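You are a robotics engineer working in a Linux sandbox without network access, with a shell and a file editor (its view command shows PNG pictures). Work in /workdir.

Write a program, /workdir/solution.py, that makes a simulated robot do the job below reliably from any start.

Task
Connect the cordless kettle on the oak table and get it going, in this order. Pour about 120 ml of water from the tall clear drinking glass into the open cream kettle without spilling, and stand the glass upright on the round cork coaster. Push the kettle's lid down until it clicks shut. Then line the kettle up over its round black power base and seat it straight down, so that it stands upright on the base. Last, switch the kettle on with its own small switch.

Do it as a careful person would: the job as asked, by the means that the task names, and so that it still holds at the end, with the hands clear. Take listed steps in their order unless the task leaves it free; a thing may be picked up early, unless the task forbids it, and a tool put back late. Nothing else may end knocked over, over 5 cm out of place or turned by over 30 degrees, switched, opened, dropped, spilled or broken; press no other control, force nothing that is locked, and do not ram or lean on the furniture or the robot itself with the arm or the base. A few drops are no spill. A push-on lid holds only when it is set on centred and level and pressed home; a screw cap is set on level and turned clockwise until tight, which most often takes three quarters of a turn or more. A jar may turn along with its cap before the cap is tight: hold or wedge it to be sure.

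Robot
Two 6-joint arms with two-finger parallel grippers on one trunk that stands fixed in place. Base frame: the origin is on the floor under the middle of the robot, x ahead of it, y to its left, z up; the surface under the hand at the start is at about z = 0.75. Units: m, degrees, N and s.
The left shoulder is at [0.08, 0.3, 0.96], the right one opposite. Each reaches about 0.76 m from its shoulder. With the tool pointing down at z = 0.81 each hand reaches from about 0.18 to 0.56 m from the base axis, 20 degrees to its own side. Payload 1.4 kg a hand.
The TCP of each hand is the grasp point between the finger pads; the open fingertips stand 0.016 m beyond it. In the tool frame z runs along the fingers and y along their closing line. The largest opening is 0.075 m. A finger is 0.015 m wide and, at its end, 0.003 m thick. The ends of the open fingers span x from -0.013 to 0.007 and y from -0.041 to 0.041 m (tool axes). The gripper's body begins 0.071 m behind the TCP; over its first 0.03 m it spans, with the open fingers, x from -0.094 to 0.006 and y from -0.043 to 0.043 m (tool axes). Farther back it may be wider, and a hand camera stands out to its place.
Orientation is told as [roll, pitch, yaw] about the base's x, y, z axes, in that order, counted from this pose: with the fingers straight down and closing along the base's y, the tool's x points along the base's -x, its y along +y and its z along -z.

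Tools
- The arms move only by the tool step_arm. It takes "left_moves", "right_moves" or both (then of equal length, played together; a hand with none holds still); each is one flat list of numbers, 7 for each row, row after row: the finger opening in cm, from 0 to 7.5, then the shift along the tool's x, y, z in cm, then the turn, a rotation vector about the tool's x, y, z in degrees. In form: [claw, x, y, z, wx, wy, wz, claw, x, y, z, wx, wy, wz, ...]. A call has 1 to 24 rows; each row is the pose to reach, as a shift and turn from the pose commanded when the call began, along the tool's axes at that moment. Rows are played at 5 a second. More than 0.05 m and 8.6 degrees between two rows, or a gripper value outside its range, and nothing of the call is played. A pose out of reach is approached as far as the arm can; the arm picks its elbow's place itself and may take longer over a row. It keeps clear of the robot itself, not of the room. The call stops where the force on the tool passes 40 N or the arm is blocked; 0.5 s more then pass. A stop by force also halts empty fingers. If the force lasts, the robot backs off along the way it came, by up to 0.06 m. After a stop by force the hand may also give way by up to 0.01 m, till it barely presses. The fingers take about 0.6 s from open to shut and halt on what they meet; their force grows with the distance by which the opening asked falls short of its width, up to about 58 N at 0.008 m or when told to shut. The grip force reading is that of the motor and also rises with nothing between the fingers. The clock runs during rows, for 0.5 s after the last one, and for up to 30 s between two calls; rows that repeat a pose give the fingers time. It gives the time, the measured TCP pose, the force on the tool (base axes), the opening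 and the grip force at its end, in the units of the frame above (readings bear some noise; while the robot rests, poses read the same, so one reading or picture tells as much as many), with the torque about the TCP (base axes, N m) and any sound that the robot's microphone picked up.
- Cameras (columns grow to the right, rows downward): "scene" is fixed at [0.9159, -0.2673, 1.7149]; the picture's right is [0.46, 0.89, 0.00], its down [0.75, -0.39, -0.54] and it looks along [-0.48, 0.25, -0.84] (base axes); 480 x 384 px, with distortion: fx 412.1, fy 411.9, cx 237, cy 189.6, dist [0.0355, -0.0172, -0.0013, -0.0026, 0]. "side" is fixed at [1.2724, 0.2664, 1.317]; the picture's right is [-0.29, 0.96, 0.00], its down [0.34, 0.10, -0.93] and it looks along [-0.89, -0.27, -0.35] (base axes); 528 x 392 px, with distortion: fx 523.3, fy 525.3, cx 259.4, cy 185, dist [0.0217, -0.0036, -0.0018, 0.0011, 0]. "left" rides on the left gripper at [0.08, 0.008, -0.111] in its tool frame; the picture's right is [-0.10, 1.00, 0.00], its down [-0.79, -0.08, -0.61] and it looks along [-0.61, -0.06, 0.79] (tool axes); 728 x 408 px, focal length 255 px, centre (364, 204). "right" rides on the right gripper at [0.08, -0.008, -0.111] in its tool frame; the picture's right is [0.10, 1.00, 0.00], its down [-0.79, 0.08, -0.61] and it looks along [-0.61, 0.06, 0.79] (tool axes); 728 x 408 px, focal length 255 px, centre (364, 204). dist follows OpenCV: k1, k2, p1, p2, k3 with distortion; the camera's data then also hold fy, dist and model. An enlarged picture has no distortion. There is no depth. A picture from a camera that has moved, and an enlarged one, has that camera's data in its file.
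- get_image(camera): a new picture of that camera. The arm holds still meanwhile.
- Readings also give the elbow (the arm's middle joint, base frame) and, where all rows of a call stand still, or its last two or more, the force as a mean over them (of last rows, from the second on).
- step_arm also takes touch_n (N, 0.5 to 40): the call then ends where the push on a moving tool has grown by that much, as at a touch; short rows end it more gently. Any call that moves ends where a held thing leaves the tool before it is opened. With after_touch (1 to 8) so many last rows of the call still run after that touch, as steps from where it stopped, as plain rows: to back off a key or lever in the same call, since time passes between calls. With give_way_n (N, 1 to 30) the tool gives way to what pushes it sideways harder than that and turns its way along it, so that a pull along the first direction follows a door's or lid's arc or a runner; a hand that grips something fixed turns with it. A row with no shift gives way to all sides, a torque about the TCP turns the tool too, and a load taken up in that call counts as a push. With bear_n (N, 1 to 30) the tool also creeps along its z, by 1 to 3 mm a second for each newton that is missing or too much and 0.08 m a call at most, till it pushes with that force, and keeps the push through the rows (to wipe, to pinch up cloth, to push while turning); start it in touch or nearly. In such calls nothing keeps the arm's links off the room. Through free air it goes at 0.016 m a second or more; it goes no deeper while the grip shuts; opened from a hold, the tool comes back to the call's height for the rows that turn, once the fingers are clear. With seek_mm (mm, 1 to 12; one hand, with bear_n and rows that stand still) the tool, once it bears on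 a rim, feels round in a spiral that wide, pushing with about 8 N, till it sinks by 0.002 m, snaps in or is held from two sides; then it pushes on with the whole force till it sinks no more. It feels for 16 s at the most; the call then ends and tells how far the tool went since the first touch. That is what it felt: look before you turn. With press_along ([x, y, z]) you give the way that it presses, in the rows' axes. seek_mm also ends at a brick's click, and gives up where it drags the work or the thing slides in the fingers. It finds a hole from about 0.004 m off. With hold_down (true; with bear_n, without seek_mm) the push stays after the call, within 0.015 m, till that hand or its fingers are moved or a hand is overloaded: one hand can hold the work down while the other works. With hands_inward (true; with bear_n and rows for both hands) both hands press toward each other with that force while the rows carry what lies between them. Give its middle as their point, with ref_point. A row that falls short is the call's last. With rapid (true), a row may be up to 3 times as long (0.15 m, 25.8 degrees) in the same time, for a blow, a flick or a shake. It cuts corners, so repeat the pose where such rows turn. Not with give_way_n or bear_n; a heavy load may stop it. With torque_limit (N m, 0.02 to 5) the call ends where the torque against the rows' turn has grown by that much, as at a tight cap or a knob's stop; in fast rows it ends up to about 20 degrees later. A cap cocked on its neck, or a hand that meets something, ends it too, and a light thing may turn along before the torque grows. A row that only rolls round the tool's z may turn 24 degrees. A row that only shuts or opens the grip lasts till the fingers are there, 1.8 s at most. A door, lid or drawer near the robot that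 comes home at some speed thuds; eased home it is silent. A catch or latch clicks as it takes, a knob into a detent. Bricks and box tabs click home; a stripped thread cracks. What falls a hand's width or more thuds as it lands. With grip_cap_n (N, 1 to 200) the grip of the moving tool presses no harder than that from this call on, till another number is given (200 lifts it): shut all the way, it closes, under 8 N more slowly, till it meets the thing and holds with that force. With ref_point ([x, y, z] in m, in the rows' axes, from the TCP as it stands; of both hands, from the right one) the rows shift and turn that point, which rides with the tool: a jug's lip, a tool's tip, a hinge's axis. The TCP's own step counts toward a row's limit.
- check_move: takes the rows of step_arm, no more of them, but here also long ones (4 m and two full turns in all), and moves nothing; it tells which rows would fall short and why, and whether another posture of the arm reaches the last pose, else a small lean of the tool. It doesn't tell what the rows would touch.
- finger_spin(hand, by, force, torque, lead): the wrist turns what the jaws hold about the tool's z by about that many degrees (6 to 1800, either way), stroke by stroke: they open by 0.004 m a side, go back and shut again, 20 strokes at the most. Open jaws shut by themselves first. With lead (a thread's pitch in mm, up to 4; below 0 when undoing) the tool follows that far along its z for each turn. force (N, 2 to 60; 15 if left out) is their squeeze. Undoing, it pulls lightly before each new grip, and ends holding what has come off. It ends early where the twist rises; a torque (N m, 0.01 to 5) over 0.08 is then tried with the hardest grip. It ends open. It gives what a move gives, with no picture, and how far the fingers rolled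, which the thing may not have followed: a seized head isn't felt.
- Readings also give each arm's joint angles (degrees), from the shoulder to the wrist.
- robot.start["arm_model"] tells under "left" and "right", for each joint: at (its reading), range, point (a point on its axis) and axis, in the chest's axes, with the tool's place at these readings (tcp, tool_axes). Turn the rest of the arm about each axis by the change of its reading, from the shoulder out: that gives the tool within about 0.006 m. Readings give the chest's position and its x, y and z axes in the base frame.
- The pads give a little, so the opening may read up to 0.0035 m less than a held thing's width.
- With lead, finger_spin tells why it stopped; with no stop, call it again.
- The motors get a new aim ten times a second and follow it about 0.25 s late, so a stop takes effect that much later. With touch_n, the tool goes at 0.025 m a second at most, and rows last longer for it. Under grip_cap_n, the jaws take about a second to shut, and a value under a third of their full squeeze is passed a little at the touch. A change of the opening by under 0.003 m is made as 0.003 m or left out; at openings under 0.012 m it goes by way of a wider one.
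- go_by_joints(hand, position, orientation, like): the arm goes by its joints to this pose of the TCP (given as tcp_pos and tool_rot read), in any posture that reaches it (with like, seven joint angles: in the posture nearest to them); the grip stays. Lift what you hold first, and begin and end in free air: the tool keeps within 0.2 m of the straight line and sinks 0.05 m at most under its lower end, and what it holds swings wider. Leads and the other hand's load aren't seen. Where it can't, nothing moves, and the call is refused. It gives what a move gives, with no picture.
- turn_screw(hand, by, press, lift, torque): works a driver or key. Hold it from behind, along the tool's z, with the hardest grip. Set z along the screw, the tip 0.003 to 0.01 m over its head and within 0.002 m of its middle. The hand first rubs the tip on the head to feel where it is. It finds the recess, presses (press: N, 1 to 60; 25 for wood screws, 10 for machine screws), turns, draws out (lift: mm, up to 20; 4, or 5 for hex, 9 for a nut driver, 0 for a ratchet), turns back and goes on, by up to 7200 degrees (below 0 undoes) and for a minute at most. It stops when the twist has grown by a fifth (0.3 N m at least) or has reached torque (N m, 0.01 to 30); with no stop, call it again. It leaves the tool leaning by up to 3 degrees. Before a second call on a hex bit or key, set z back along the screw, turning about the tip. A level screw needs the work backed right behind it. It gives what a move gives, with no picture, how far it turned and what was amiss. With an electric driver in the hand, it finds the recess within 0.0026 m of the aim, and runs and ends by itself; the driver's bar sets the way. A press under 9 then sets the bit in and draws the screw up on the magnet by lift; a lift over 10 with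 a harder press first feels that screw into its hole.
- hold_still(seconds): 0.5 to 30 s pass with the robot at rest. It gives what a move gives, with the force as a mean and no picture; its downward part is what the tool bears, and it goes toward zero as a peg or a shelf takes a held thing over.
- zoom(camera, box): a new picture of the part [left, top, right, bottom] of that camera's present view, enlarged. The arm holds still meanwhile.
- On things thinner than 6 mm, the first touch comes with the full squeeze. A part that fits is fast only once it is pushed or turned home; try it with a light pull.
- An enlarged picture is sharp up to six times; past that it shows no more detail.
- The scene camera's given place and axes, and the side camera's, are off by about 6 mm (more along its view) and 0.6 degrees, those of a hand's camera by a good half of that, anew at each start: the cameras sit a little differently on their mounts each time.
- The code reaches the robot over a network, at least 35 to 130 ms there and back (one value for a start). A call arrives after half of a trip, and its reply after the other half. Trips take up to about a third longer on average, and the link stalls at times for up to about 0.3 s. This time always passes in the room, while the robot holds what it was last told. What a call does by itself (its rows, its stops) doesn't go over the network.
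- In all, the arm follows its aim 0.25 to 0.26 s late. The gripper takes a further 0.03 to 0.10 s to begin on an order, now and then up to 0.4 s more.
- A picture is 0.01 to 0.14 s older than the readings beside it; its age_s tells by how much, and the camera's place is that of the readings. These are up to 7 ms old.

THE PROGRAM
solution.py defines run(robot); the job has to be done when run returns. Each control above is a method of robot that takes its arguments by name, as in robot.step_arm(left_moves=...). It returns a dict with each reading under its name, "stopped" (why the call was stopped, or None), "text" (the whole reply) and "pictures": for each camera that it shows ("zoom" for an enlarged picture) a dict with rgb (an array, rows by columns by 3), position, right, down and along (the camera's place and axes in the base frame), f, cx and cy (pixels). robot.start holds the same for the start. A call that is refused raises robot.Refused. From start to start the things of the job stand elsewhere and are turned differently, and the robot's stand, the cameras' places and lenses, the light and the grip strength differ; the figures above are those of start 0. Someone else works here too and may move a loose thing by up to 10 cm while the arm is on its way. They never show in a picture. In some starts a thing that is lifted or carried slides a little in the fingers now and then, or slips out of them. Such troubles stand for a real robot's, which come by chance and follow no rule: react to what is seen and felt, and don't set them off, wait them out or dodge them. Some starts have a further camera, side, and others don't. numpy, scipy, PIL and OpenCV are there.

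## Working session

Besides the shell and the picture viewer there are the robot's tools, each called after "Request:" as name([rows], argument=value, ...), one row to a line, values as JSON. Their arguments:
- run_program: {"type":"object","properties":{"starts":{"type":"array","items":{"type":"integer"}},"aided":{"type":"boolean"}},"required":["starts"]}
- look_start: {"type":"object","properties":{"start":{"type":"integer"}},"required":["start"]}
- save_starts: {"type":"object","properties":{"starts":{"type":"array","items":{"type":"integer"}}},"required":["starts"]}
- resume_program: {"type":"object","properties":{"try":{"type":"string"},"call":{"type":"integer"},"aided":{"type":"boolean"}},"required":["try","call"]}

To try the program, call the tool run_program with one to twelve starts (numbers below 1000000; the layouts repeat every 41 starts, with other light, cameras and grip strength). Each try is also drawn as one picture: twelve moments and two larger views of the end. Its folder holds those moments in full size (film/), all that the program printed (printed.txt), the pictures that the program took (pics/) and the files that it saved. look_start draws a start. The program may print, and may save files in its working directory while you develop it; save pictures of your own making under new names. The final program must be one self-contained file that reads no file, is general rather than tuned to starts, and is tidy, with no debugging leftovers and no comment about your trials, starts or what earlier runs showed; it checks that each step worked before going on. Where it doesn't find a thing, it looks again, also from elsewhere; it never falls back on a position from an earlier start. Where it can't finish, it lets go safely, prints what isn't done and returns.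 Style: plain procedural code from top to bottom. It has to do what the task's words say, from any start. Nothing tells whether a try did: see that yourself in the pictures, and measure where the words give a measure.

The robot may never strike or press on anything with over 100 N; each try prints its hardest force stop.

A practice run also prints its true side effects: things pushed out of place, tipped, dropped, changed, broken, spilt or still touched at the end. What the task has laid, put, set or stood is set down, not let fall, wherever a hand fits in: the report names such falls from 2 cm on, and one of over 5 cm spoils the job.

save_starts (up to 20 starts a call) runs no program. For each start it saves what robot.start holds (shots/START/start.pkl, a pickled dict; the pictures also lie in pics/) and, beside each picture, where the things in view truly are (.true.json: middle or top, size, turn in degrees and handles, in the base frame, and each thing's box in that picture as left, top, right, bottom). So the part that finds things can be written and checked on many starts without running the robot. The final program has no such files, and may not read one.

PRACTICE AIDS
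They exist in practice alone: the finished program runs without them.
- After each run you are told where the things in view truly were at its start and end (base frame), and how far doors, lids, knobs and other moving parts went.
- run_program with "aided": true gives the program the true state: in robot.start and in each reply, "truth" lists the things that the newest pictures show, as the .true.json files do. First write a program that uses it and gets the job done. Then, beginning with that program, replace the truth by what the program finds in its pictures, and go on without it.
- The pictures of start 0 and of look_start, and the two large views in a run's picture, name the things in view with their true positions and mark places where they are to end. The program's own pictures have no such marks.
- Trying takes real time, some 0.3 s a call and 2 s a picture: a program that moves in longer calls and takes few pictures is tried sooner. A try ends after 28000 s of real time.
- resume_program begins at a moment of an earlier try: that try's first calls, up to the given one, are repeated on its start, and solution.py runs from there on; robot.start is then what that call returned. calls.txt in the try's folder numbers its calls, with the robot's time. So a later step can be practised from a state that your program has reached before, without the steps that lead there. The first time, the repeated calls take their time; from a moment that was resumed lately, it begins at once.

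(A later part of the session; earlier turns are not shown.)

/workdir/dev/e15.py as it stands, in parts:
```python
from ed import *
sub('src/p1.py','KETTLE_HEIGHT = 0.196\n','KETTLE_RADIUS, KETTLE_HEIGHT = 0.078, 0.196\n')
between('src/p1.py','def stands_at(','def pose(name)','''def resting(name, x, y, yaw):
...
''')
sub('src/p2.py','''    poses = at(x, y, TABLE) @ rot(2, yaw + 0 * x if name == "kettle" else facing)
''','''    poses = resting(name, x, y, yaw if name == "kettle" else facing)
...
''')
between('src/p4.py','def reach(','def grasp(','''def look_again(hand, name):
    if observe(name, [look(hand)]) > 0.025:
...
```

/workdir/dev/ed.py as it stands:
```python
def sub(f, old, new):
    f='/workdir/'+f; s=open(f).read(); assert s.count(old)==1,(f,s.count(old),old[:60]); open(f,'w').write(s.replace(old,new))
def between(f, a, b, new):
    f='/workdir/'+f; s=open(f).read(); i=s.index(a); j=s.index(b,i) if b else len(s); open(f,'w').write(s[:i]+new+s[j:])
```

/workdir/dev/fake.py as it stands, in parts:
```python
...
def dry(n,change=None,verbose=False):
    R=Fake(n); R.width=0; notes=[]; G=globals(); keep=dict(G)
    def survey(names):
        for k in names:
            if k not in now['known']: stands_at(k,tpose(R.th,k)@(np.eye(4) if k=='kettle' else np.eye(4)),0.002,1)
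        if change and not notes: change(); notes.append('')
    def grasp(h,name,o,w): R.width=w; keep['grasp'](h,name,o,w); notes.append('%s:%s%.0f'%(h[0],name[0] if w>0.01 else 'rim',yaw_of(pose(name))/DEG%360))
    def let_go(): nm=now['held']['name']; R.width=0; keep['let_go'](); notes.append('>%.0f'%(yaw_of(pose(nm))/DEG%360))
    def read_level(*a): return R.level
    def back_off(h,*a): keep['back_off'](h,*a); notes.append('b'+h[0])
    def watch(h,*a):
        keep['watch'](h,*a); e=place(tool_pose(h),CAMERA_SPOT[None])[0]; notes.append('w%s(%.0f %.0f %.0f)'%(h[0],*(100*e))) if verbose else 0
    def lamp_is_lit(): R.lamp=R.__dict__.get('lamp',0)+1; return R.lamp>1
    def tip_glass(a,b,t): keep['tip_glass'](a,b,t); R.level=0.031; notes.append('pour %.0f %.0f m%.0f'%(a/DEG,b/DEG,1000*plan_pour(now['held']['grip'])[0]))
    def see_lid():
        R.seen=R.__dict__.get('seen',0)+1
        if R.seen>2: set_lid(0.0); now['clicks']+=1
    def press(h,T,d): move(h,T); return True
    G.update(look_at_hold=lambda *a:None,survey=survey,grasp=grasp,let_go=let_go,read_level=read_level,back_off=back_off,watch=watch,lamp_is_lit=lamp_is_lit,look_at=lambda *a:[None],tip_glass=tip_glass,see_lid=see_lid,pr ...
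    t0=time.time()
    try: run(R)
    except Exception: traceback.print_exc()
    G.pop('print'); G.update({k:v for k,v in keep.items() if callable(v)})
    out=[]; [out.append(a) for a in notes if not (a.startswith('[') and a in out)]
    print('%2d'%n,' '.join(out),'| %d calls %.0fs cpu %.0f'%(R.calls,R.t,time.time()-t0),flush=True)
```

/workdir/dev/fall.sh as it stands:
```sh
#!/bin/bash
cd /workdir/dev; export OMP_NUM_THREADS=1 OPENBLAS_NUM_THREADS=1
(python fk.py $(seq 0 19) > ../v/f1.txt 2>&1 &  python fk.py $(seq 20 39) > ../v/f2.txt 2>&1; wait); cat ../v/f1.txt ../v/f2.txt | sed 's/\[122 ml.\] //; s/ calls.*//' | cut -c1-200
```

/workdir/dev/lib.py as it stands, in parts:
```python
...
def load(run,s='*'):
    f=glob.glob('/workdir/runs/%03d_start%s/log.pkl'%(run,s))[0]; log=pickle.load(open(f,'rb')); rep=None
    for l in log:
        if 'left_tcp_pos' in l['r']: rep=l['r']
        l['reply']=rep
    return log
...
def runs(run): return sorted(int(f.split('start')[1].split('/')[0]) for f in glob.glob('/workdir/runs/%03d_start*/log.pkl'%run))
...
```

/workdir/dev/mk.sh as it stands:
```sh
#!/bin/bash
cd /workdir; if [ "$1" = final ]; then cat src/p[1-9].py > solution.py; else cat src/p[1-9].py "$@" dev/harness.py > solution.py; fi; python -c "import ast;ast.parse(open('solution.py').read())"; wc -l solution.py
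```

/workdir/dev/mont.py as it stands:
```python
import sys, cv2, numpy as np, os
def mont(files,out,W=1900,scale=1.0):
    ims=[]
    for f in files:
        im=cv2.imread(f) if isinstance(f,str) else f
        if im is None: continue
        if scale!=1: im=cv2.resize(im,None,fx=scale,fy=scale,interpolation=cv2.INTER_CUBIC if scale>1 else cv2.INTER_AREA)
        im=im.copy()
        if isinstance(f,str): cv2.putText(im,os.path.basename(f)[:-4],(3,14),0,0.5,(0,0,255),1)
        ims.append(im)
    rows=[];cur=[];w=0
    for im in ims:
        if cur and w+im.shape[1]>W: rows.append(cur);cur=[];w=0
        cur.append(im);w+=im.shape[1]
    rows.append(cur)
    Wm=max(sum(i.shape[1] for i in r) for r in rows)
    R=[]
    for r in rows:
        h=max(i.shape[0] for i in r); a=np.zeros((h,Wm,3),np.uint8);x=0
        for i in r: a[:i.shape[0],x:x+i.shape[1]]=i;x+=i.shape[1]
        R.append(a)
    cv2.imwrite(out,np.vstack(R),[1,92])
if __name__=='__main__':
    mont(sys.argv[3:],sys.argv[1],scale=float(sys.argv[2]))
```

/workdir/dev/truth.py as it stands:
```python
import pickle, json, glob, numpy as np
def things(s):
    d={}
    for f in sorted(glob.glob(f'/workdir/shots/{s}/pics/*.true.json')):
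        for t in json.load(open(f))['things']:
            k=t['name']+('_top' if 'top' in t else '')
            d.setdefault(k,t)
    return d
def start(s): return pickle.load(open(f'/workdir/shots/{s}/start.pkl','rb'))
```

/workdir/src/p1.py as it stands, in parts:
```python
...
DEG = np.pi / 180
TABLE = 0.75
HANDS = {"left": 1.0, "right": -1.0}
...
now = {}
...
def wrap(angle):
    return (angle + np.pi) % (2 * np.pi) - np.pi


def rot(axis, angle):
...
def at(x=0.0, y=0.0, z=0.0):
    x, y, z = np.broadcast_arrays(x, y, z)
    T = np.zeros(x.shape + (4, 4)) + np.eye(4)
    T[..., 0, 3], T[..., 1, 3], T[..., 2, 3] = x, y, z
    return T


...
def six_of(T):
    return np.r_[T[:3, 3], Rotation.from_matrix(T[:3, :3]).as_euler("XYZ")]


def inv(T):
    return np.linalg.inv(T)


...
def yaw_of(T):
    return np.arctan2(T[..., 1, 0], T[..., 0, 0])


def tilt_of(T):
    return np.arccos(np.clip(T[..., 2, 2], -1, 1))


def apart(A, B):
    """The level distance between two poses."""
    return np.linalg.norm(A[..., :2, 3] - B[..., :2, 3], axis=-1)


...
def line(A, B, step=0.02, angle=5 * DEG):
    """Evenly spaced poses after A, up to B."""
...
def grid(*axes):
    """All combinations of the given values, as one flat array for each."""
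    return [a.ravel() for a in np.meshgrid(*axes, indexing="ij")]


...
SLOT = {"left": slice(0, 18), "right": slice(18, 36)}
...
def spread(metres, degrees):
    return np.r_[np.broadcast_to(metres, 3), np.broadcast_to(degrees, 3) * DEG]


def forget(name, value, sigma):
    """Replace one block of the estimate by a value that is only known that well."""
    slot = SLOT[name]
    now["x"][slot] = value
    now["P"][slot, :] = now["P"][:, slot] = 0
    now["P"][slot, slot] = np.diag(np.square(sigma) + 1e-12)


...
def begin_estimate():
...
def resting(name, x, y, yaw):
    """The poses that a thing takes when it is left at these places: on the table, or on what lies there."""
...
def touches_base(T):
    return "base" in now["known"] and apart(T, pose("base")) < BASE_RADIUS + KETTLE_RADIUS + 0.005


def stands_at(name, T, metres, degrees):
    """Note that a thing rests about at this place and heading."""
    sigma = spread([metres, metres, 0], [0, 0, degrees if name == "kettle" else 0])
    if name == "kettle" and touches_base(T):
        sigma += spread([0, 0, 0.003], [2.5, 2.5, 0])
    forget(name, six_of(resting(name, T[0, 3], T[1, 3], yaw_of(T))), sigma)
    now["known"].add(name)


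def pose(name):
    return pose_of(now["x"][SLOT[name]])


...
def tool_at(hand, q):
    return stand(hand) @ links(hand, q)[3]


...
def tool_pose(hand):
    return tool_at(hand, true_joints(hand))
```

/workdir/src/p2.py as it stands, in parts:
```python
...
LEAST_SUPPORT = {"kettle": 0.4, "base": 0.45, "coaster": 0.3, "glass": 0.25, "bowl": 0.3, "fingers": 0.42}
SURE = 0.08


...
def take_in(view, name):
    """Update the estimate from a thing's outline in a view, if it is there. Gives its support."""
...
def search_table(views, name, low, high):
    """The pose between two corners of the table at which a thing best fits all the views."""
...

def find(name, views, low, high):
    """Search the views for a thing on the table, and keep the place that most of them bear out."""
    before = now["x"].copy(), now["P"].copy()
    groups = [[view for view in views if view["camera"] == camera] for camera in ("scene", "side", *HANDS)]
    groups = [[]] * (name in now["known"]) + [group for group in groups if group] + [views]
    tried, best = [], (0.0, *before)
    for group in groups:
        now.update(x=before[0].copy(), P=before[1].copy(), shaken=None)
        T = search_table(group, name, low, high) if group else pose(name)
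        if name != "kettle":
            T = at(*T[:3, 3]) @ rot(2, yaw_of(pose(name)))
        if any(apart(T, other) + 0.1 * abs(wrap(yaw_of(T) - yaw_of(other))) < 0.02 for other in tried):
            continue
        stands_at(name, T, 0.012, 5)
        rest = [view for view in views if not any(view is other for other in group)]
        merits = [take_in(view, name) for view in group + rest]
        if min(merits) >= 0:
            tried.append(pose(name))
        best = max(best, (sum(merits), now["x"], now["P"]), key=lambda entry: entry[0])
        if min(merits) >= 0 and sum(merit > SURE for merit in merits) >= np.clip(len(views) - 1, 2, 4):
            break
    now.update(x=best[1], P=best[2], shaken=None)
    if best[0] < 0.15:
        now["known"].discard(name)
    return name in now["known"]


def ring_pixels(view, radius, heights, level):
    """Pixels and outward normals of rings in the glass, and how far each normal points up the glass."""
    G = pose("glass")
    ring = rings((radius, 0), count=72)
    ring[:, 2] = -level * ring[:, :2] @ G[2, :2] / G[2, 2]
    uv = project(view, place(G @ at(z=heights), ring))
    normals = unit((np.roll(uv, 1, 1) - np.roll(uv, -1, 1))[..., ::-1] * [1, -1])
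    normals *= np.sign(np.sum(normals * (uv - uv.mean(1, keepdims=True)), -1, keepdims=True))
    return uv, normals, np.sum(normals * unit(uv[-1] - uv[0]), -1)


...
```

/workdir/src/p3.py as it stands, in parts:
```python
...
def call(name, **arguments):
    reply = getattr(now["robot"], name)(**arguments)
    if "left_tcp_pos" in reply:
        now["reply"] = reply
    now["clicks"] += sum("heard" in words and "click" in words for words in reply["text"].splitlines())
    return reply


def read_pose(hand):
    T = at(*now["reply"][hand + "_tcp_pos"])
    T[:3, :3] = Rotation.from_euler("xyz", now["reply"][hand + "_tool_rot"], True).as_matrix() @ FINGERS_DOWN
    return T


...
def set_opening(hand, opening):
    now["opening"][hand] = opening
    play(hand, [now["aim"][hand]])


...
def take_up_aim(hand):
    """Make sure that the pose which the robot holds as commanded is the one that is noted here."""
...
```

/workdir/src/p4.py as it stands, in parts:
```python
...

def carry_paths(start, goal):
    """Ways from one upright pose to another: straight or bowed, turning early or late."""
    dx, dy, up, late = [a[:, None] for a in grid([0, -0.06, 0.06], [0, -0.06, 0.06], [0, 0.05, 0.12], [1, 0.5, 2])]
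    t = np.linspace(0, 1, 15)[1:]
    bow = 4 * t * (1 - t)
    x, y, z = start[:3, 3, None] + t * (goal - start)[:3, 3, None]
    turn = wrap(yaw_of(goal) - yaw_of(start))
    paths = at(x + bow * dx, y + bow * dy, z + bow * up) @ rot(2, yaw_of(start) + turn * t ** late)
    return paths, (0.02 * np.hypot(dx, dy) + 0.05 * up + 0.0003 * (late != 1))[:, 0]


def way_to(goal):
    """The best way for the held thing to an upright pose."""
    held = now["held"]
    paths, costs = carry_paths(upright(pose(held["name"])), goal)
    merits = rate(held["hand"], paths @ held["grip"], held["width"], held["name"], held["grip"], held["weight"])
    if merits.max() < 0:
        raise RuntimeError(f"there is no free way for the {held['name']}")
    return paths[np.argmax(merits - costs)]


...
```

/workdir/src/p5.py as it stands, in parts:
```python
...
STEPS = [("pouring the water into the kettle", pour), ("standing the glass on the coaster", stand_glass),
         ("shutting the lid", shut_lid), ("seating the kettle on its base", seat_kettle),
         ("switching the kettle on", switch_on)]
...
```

```bash
cd /workdir/runs; for s in 33 36 5 8 37; do echo == $s; grep -A40 'let_go' 028_start$s/trace.txt | grep -A14 'grasp left kettle grip \[ *[78]' | grep 'find kettle\|find base\|grasp\|carry' | cut -c1-210 | head -7; done; cd ../dev; python - <<'E'
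from lib import *
log=load(28,33); last=None
for i,l in enumerate(log):
    t=l['truth'].get('kettle')
    if t and t['centre']!=last and i>70: last=t['centre']; print(i,l['name'],t['centre'],t['foot_top_z'],t['tilt'],t['yaw'],l['reply']['left_grip_width'],np.round(l['reply']['left_tcp_pos'],3))
print([ (i,l['kw']['camera']) for i,l in enumerate(log[:125]) if l['r'].get('pictures') and i>85])
E
```

```text
== 33
#90 118s grasp left kettle grip [ 78.   1. 134.] down 51.7 roll -0.6 w 0.0202
#91 121s carry W 11.3 lag 71mm est [0.461 0.012 0.78 ] y87 t1.1 | true err [5. 2.] foot 0.774 y87 t2.0 age 0
#98 130s carry RAISED RuntimeError('dev drop') 
#112 143s find kettle False si:-0.30 le:-0.40 ri:-0.32 ri:-0.18 sc:-0.06 sc:-0.25 si:-0.23 si:-0.28 
#112 143s find base False si:-0.43 le:-0.12 ri:-0.74 ri:-0.85 sc:-0.18 sc:-0.17 si:0.08 si:0.05 
#121 177s find kettle False si:-0.43 le:-0.43 ri:-0.32 ri:-0.14 sc:-0.16 sc:-0.34 si:-0.35 si:-0.39 
#121 177s find base False si:-0.45 le:-0.20 ri:-0.60 ri:-0.66 sc:-0.18 sc:-0.17 si:0.07 si:0.05 
== 36
#89 115s grasp left kettle grip [ 75.   1. 134.] down 52.0 roll -0.5 w 0.0200
#90 118s carry W 11.3 lag 74mm est [0.48  0.019 0.78 ] y92 t1.4 | true err [-2.  4.] foot 0.772 y93 t2.0 age 0
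#97 128s carry RAISED RuntimeError('dev drop') 
#111 140s find kettle True si:0.08 si:0.40 si:0.37 le:0.27 ri:0.33 ri:0.36 sc:0.00 sc:0.13 est [0.51  0.292 0.769] y-156 t14.5 | true err [-2.  1.] foot 0.728 y-156 t15.0 age 0
#111 140s find base True si:0.01 le:0.19 ri:0.00 ri:0.00 sc:0.00 sc:-0.03 si:0.00 si:0.41 est [0.519 0.404 0.75 ] y-0 t0.0 | true err [-3.  2.] foot 0.750 y-175 t0.0 age 0
#126 171s grasp left kettle grip [ 70.   3. 135.] down 50.9 roll -0.1 w 0.0202
#127 174s carry W 11.3 lag 85mm est [0.511 0.296 0.803] y-156 t0.6 | true err [-8.  3.] foot 0.789 y-158 t4.0 age 0
== 5
#90 126s grasp left kettle grip [ 77.   1. 133.] down 52.1 roll -1.3 w 0.0201
#91 128s carry W 11.3 lag 73mm est [0.475 0.016 0.777] y92 t1.3 | true err [-6.  2.] foot 0.770 y93 t2.0 age 0
#98 137s carry RAISED RuntimeError('dev drop') 
#112 150s find kettle True si:-0.07 sc:0.26 sc:0.33 le:0.24 ri:0.32 ri:0.37 si:0.27 si:0.27 est [0.549 0.167 0.767] y166 t13.3 | true err [-6. -2.] foot 0.734 y166 t13.0 age 0
#112 150s find base True si:0.44 ri:-0.02 ri:-0.03 le:-0.23 sc:-0.37 sc:-0.39 si:-0.06 si:-0.08 est [0.601 0.283 0.75 ] y-0 t0.0 | true err [-7. -0.] foot 0.750 y104 t0.0 age 11
== 8
#68 94s grasp left kettle grip [ 78.   2. 135.] down 51.8 roll -1.3 w 0.0202
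#69 97s carry W 11.3 lag 67mm est [0.459 0.043 0.781] y92 t1.3 | true err [3. 1.] foot 0.775 y92 t2.0 age 0
#76 106s carry RAISED RuntimeError('dev drop') 
#90 118s find kettle True le:0.18 ri:0.35 ri:0.40 sc:0.00 sc:0.38 si:0.00 si:0.11 est [0.529 0.196 0.766] y166 t12.7 | true err [6. 0.] foot 0.743 y166 t13.0 age 0
#90 118s find base True si:-0.03 le:0.30 ri:0.00 ri:0.00 sc:0.00 sc:0.34 si:0.00 si:-0.03 est [0.556 0.317 0.75 ] y-0 t0.0 | true err [7. 1.] foot 0.750 y64 t0.0 age 0
#105 142s grasp left kettle grip [ 73.  -1. 135.] down 51.9 roll -0.0 w 0.0202
#106 146s carry W 11.3 lag 95mm est [0.535 0.196 0.808] y166 t0.7 | true err [3. 2.] foot 0.799 y166 t2.0 age 0
== 37
#89 120s grasp left kettle grip [ 78.   2. 134.] down 51.8 roll -0.6 w 0.0199
#90 123s carry W 11.3 lag 72mm est [0.473 0.022 0.778] y88 t1.2 | true err [3. 1.] foot 0.771 y88 t2.0 age 0
#97 133s carry RAISED RuntimeError('dev drop') 
#111 145s find kettle True si:-0.09 si:0.32 si:0.32 le:0.26 ri:0.29 ri:0.30 sc:0.00 sc:0.28 est [0.481 0.229 0.782] y-145 t26.2 | true err [ 0. -2.] foot 0.714 y-145 t27.0 age 0
#111 145s find base True le:0.27 ri:0.00 ri:0.00 sc:0.00 sc:0.14 si:0.23 si:0.25 est [0.525 0.285 0.75 ] y-0 t0.0 | true err [ 0. -2.] foot 0.750 y28 t0.0 age 0
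#126 179s grasp left kettle grip [ 73.   3. 135.] down 51.1 roll -0.6 w 0.0203
#127 183s carry W 11.3 lag 67mm est [0.486 0.239 0.824] y-145 t1.7 | true err [-4.  1.] foot 0.813 y-148 t3.0 age 0
71 zoom [0.462, 0.042, 0.848] [0.75, 0.946] 0 88.0 0.0502 [0.447 0.192 0.879]
91 step_arm [0.46, 0.041, 0.875] [0.774, 0.976] 2 87.0 0.0202 [0.464 0.086 0.912]
94 step_arm [0.421, 0.221, 0.936] [0.834, 1.038] 2 -176.0 0.0204 [0.379 0.218 0.976]
95 step_arm [0.359, 0.207, 0.853] [0.699, 1.007] 38 -175.0 0.0456 [0.417 0.211 1.033]
96 hold_still [0.355, 0.207, 0.852] [0.697, 1.006] 41 -175.0 0.0456 [0.417 0.21  1.033]
[(86, 'scene'), (92, 'left'), (93, 'right'), (106, 'left'), (107, 'right'), (108, 'right'), (109, 'scene'), (110, 'scene'), (111, 'side'), (112, 'side'), (115, 'left'), (116, 'right'), (117, 'right'), (118, 'scene'), (119, 'scene'), (120, 'side'), (121, 'side')]
```

```bash
cd /workdir/dev; cat > u4.py <<'E'
from lib import *
for s in runs(int(sys.argv[1])):
    log=load(int(sys.argv[1]),s)
    for i,l in enumerate(log[1:-1],1):
        n=log[i+1]
        if l['name']=='step_arm' and n['name']=='step_arm' and 'left_moves' in n['kw'] and n['kw']['left_moves'][0]==4.5 and len(n['kw']['left_moves'])==7 and l['reply']['left_grip_width']<0.022 and log[i+2]['name']=='hold_still':
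            st=[k for k in log[:i] if 'held' in k['state']][-1]['state'] if 0 else [k['state'] for k in log[1:i] if 'held' in k['state']][-1]
            now['reply']=l['reply']; begin_estimate(); now['x']=l['state']['x']; g=st['held']['grip']
            W=tool_at('left',l['wanted']['left'])@inv(g); A=tool_pose('left')@inv(g); t=l['truth']['kettle']
            print(s,'wanted %.0f est %.0f true low %.0f tilt %s -> after tilt %s'%(1000*(W[2,3]-TABLE),1000*(A[2,3]-TABLE),1000*(t['foot_top_z'][0]-TABLE),t['tilt'],log[i+2]['truth']['kettle']['tilt']),'dist %.0f'%(1000*apart(A,pose('base'))))
E
python u4.py 28; cd ../runs; for f in 027*/trace.txt; do grep 'carry W 11.3' $f | head -2 | tail -1 | sed 's/.*lag/lag/; s/| true err//' ; done
```

```text
5 wanted 84 est 99 true low 87 tilt 2 -> after tilt 13 dist 118
8 wanted 86 est 100 true low 95 tilt 2 -> after tilt 12 dist 120
33 wanted 83 est 97 true low 84 tilt 2 -> after tilt 41 dist 124
34 wanted 62 est 69 true low 68 tilt 0 -> after tilt 4 dist 34
36 wanted 80 est 95 true low 89 tilt 2 -> after tilt 15 dist 123
37 wanted 77 est 90 true low 83 tilt 2 -> after tilt 26 dist 74
39 wanted 61 est 70 true low 69 tilt 1 -> after tilt 5 dist 39
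lag 79mm est [0.471 0.029 0.777] y100 t1.9  [-0. -3.] foot 0.768 y101 t3.0 age 0
lag 71mm est [0.475 0.057 0.776] y96 t1.8  [ 1. -1.] foot 0.767 y96 t2.0 age 0
lag 49mm est [0.369 0.208 0.81 ] y-141 t0.5  [-2.  3.] foot 0.809 y-141 t1.0 age 0
lag 64mm est [0.53  0.313 0.811] y-125 t0.8  [1. 8.] foot 0.809 y-125 t1.0 age 0
lag 86mm est [0.449 0.08  0.778] y121 t1.8  [-1. -1.] foot 0.763 y121 t5.0 age 0
lag 61mm est [0.481 0.301 0.809] y-126 t0.5  [-4.  8.] foot 0.811 y-126 t1.0 age 0
lag 78mm est [0.486 0.04  0.776] y98 t1.7  [-0. -4.] foot 0.767 y99 t2.0 age 0
lag 59mm est [0.474 0.275 0.81 ] y-126 t0.6  [-7.  6.] foot 0.809 y-126 t1.0 age 0
lag 64mm est [0.491 0.281 0.81 ] y-130 t0.3  [1. 5.] foot 0.807 y-131 t0.0 age 0
lag 62mm est [0.511 0.336 0.813] y-120 t0.8  [ 9. -2.] foot 0.810 y-120 t1.0 age 0
lag 63mm est [0.507 0.312 0.812] y-126 t0.7  [-1.  3.] foot 0.811 y-126 t1.0 age 0
lag 50mm est [0.378 0.412 0.806] y-106 t0.1  [-2.  7.] foot 0.806 y-106 t0.0 age 0
```

```bash
cd /workdir/dev; cat > e16.py <<'E'
from ed import *
sub('src/p1.py','''    sigma = spread([metres, metres, 0], [0, 0, degrees if name == "kettle" else 0])
    if name == "kettle" and touches_base(T):
        sigma += spread([0, 0, 0.003], [2.5, 2.5, 0])
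    forget(name, six_of(resting(name, T[0, 3], T[1, 3], yaw_of(T))), sigma)
''','''    T = resting(name, T[0, 3], T[1, 3], yaw_of(T))
    sigma = spread([metres, metres, 0], [0, 0, degrees if name == "kettle" else 0])
    if name == "kettle" and touches_base(T):
        sigma += spread([0, 0, 0.003], [2.5, 2.5, 0]) * (1 + 5 * tilt_of(T))
    forget(name, six_of(T), sigma)
''')
between('src/p2.py','def find(','def ring_pixels(','''def find(name, views, low, high):
    """Search the views for a thing, and keep the place that most of them bear out; tells whether there is one."""
    before, known = (now["x"].copy(), now["P"].copy()), name in now["known"]
    groups = [[view for view in views if view["camera"] == camera] for camera in ("scene", "side", *HANDS)]
    groups = [[]] * known + [group for group in groups if group] + [views]
    tried, best = [], (FOUND, *before)
    for group in groups:
        now.update(x=before[0].copy(), P=before[1].copy(), shaken=None)
        T = search_table(group, name, low, high) if group else pose(name)
        if name != "kettle":
            T = at(*T[:3, 3]) @ rot(2, yaw_of(pose(name)))
        if any(apart(T, other) + 0.1 * abs(wrap(yaw_of(T) - yaw_of(other))) < 0.02 for other in tried):
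            continue
        stands_at(name, T, 0.012, 5)
        rest = [view for view in views if not any(view is other for other in group)]
        merits = [take_in(view, name) for view in group + rest]
        if min(merits) >= 0:
            tried.append(pose(name))
        best = max(best, (sum(merits), now["x"], now["P"]), key=lambda entry: entry[0])
        if min(merits) >= 0 and sum(merit > SURE for merit in merits) >= np.clip(len(views) - 1, 2, 4):
            break
    now.update(x=best[1], P=best[2], shaken=None)
    if best[0] == FOUND and not known:
        now["known"].discard(name)
    return best[0] > FOUND


''')
sub('src/p2.py','SURE = 0.08\n','SURE, FOUND = 0.08, 0.15\n')
between('src/p4.py','def carry_paths(','def way_to(','''def carry_paths(start, goal):
    """Ways from one upright pose to another, straight or bowed, turning early or late, and their costs."""
    dx, dy, up, late = [a[:, None] for a in grid([0, -0.06, 0.06], [0, -0.06, 0.06], [0, 0.05, 0.12], [1, 0.5, 2])]
    t = np.linspace(0, 1, 15)[1:]
    bow, (x, y, z), shift = 4 * t * (1 - t), start[:3, 3], (goal - start)[:3, 3]
    climb = 1 - (1 - t) ** 4 if shift[2] > 0 else t ** 2
    spots = at(x + t * shift[0] + bow * dx, y + t * shift[1] + bow * dy, z + climb * shift[2] + bow * up)
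    turns = rot(2, yaw_of(start) + wrap(yaw_of(goal) - yaw_of(start)) * t ** late)
    return spots @ turns, (0.02 * np.hypot(dx, dy) + 0.15 * up + 0.0003 * (late != 1))[:, 0]


''')
E
python e16.py; sed -i "s/def tip_glass(a,b,t):/def way_to(g):\n        p=keep['way_to'](g); notes.append('^%.0f'%(1000*(p[:,2,3].max()-TABLE))) if p[:,2,3].max()>max(g[2,3],pose(now['held']['name'])[2,3])+0.01 else 0; return p\n    def tip_glass(a,b,t):/; s/G.update(look_at_hold/G.update(way_to=way_to,look_at_hold/" fake.py;  timeout 570 ./fall.sh 2>&1 | grep -v '^   \|Traceback' | grep '\^\|\[[a-zA-NP-Z]\|Err' | head -45 | cut -c1-150; grep -c OK ../v/f1.txt ../v/f2.txt
```

```text
24 r:g67 pour 109 -45 m21 ^104 >60 l:k86 >250 [OK] | 69
30 l:rim358 >76 l:k76 >95 r:g60 pour 116 -45 m20 ^104 >60 l:k95 >255 bl [OK] | 94
../v/f1.txt:20
../v/f2.txt:20
```

```bash
cd /workdir/dev; cat > x_mix.py <<'E'


# dev only: hide the side camera, shift estimates as if things had been moved, drop the kettle once
DEV = {}
real_begin, real_carry = begin, carry
def begin(robot):
    real_begin(robot)
    rng = DEV['rng'] = np.random.default_rng(int(np.asarray(robot.start["pictures"]["scene"]["rgb"], float).sum()) + 1)
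    DEV['side'] = rng.random() < 0.35
    if not DEV['side']: now["whole"].pop("side", None)
    DEV['move'] = rng.choice(['take_glass', 'take_glass', 'make_handy', 'stand_glass', 'seat_kettle', 'shut_lid', 'seat_kettle2'])
    DEV['drop'] = rng.choice([0.15, 0.125, 0.10, 0.08, 0.06, 0, 0])
    print('dev', DEV['side'], DEV['move'], DEV['drop'])
def shifting(fn, key, name):
    def g(*a):
        if DEV['move'] == key:
            DEV['move'] = None
            for _ in range(100):
                ang, d = DEV['rng'].uniform(0, 6.28), DEV['rng'].uniform(0.04, 0.09)
                T = at(d * np.cos(ang), d * np.sin(ang)) @ pose(name); R = dict(kettle=0.1, base=0.09, glass=0.035, coaster=0.05, bowl=0.05)
                if all(apart(T, pose(o)) > R[o] + R[name] for o in now['known'] - {name}) and 0.3 < T[0, 3] < 0.66: break
            now["x"] = now["x"].copy(); now["x"][SLOT[name]][:2] = T[:2, 3]; print('dev shift', name, '%.0f mm %.0f deg' % (1000 * d, ang / DEG))
        return fn(*a)
    return g
take_glass = shifting(take_glass, 'take_glass', 'glass')
make_handy = shifting(make_handy, 'make_handy', 'kettle')
STEPS[1] = (STEPS[1][0], shifting(stand_glass, 'stand_glass', 'coaster'))
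STEPS[2] = (STEPS[2][0], shifting(shut_lid, 'shut_lid', 'kettle'))
STEPS[3] = (STEPS[3][0], shifting(shifting(seat_kettle, 'seat_kettle', 'base'), 'seat_kettle2', 'kettle'))
def carry(poses, weights=None, step=0.03, angle=6 * DEG):
    if step == 0.045 and DEV['drop']:
        want, DEV['drop'] = DEV['drop'], 0
        poses = np.asarray(poses); fine = np.concatenate([line(a, b, 0.004) for a, b in zip(poses, poses[1:])])
        k = np.argmax(apart(fine, pose("base")) < want)
        real_carry(fine[:k + 1], weights, step, angle)
        set_opening("left", 0.045); call("hold_still", seconds=1.0); set_opening("left", 0.0)
        now["aim"]["left"], now["trim"]["left"] = read_pose("left"), np.zeros(6); take_up_aim("left")
        raise RuntimeError("dev drop")
    return real_carry(poses, weights, step, angle)
E
cd ..; dev/mk.sh dev/x_mix.py
```

```text
1940 solution.py
```

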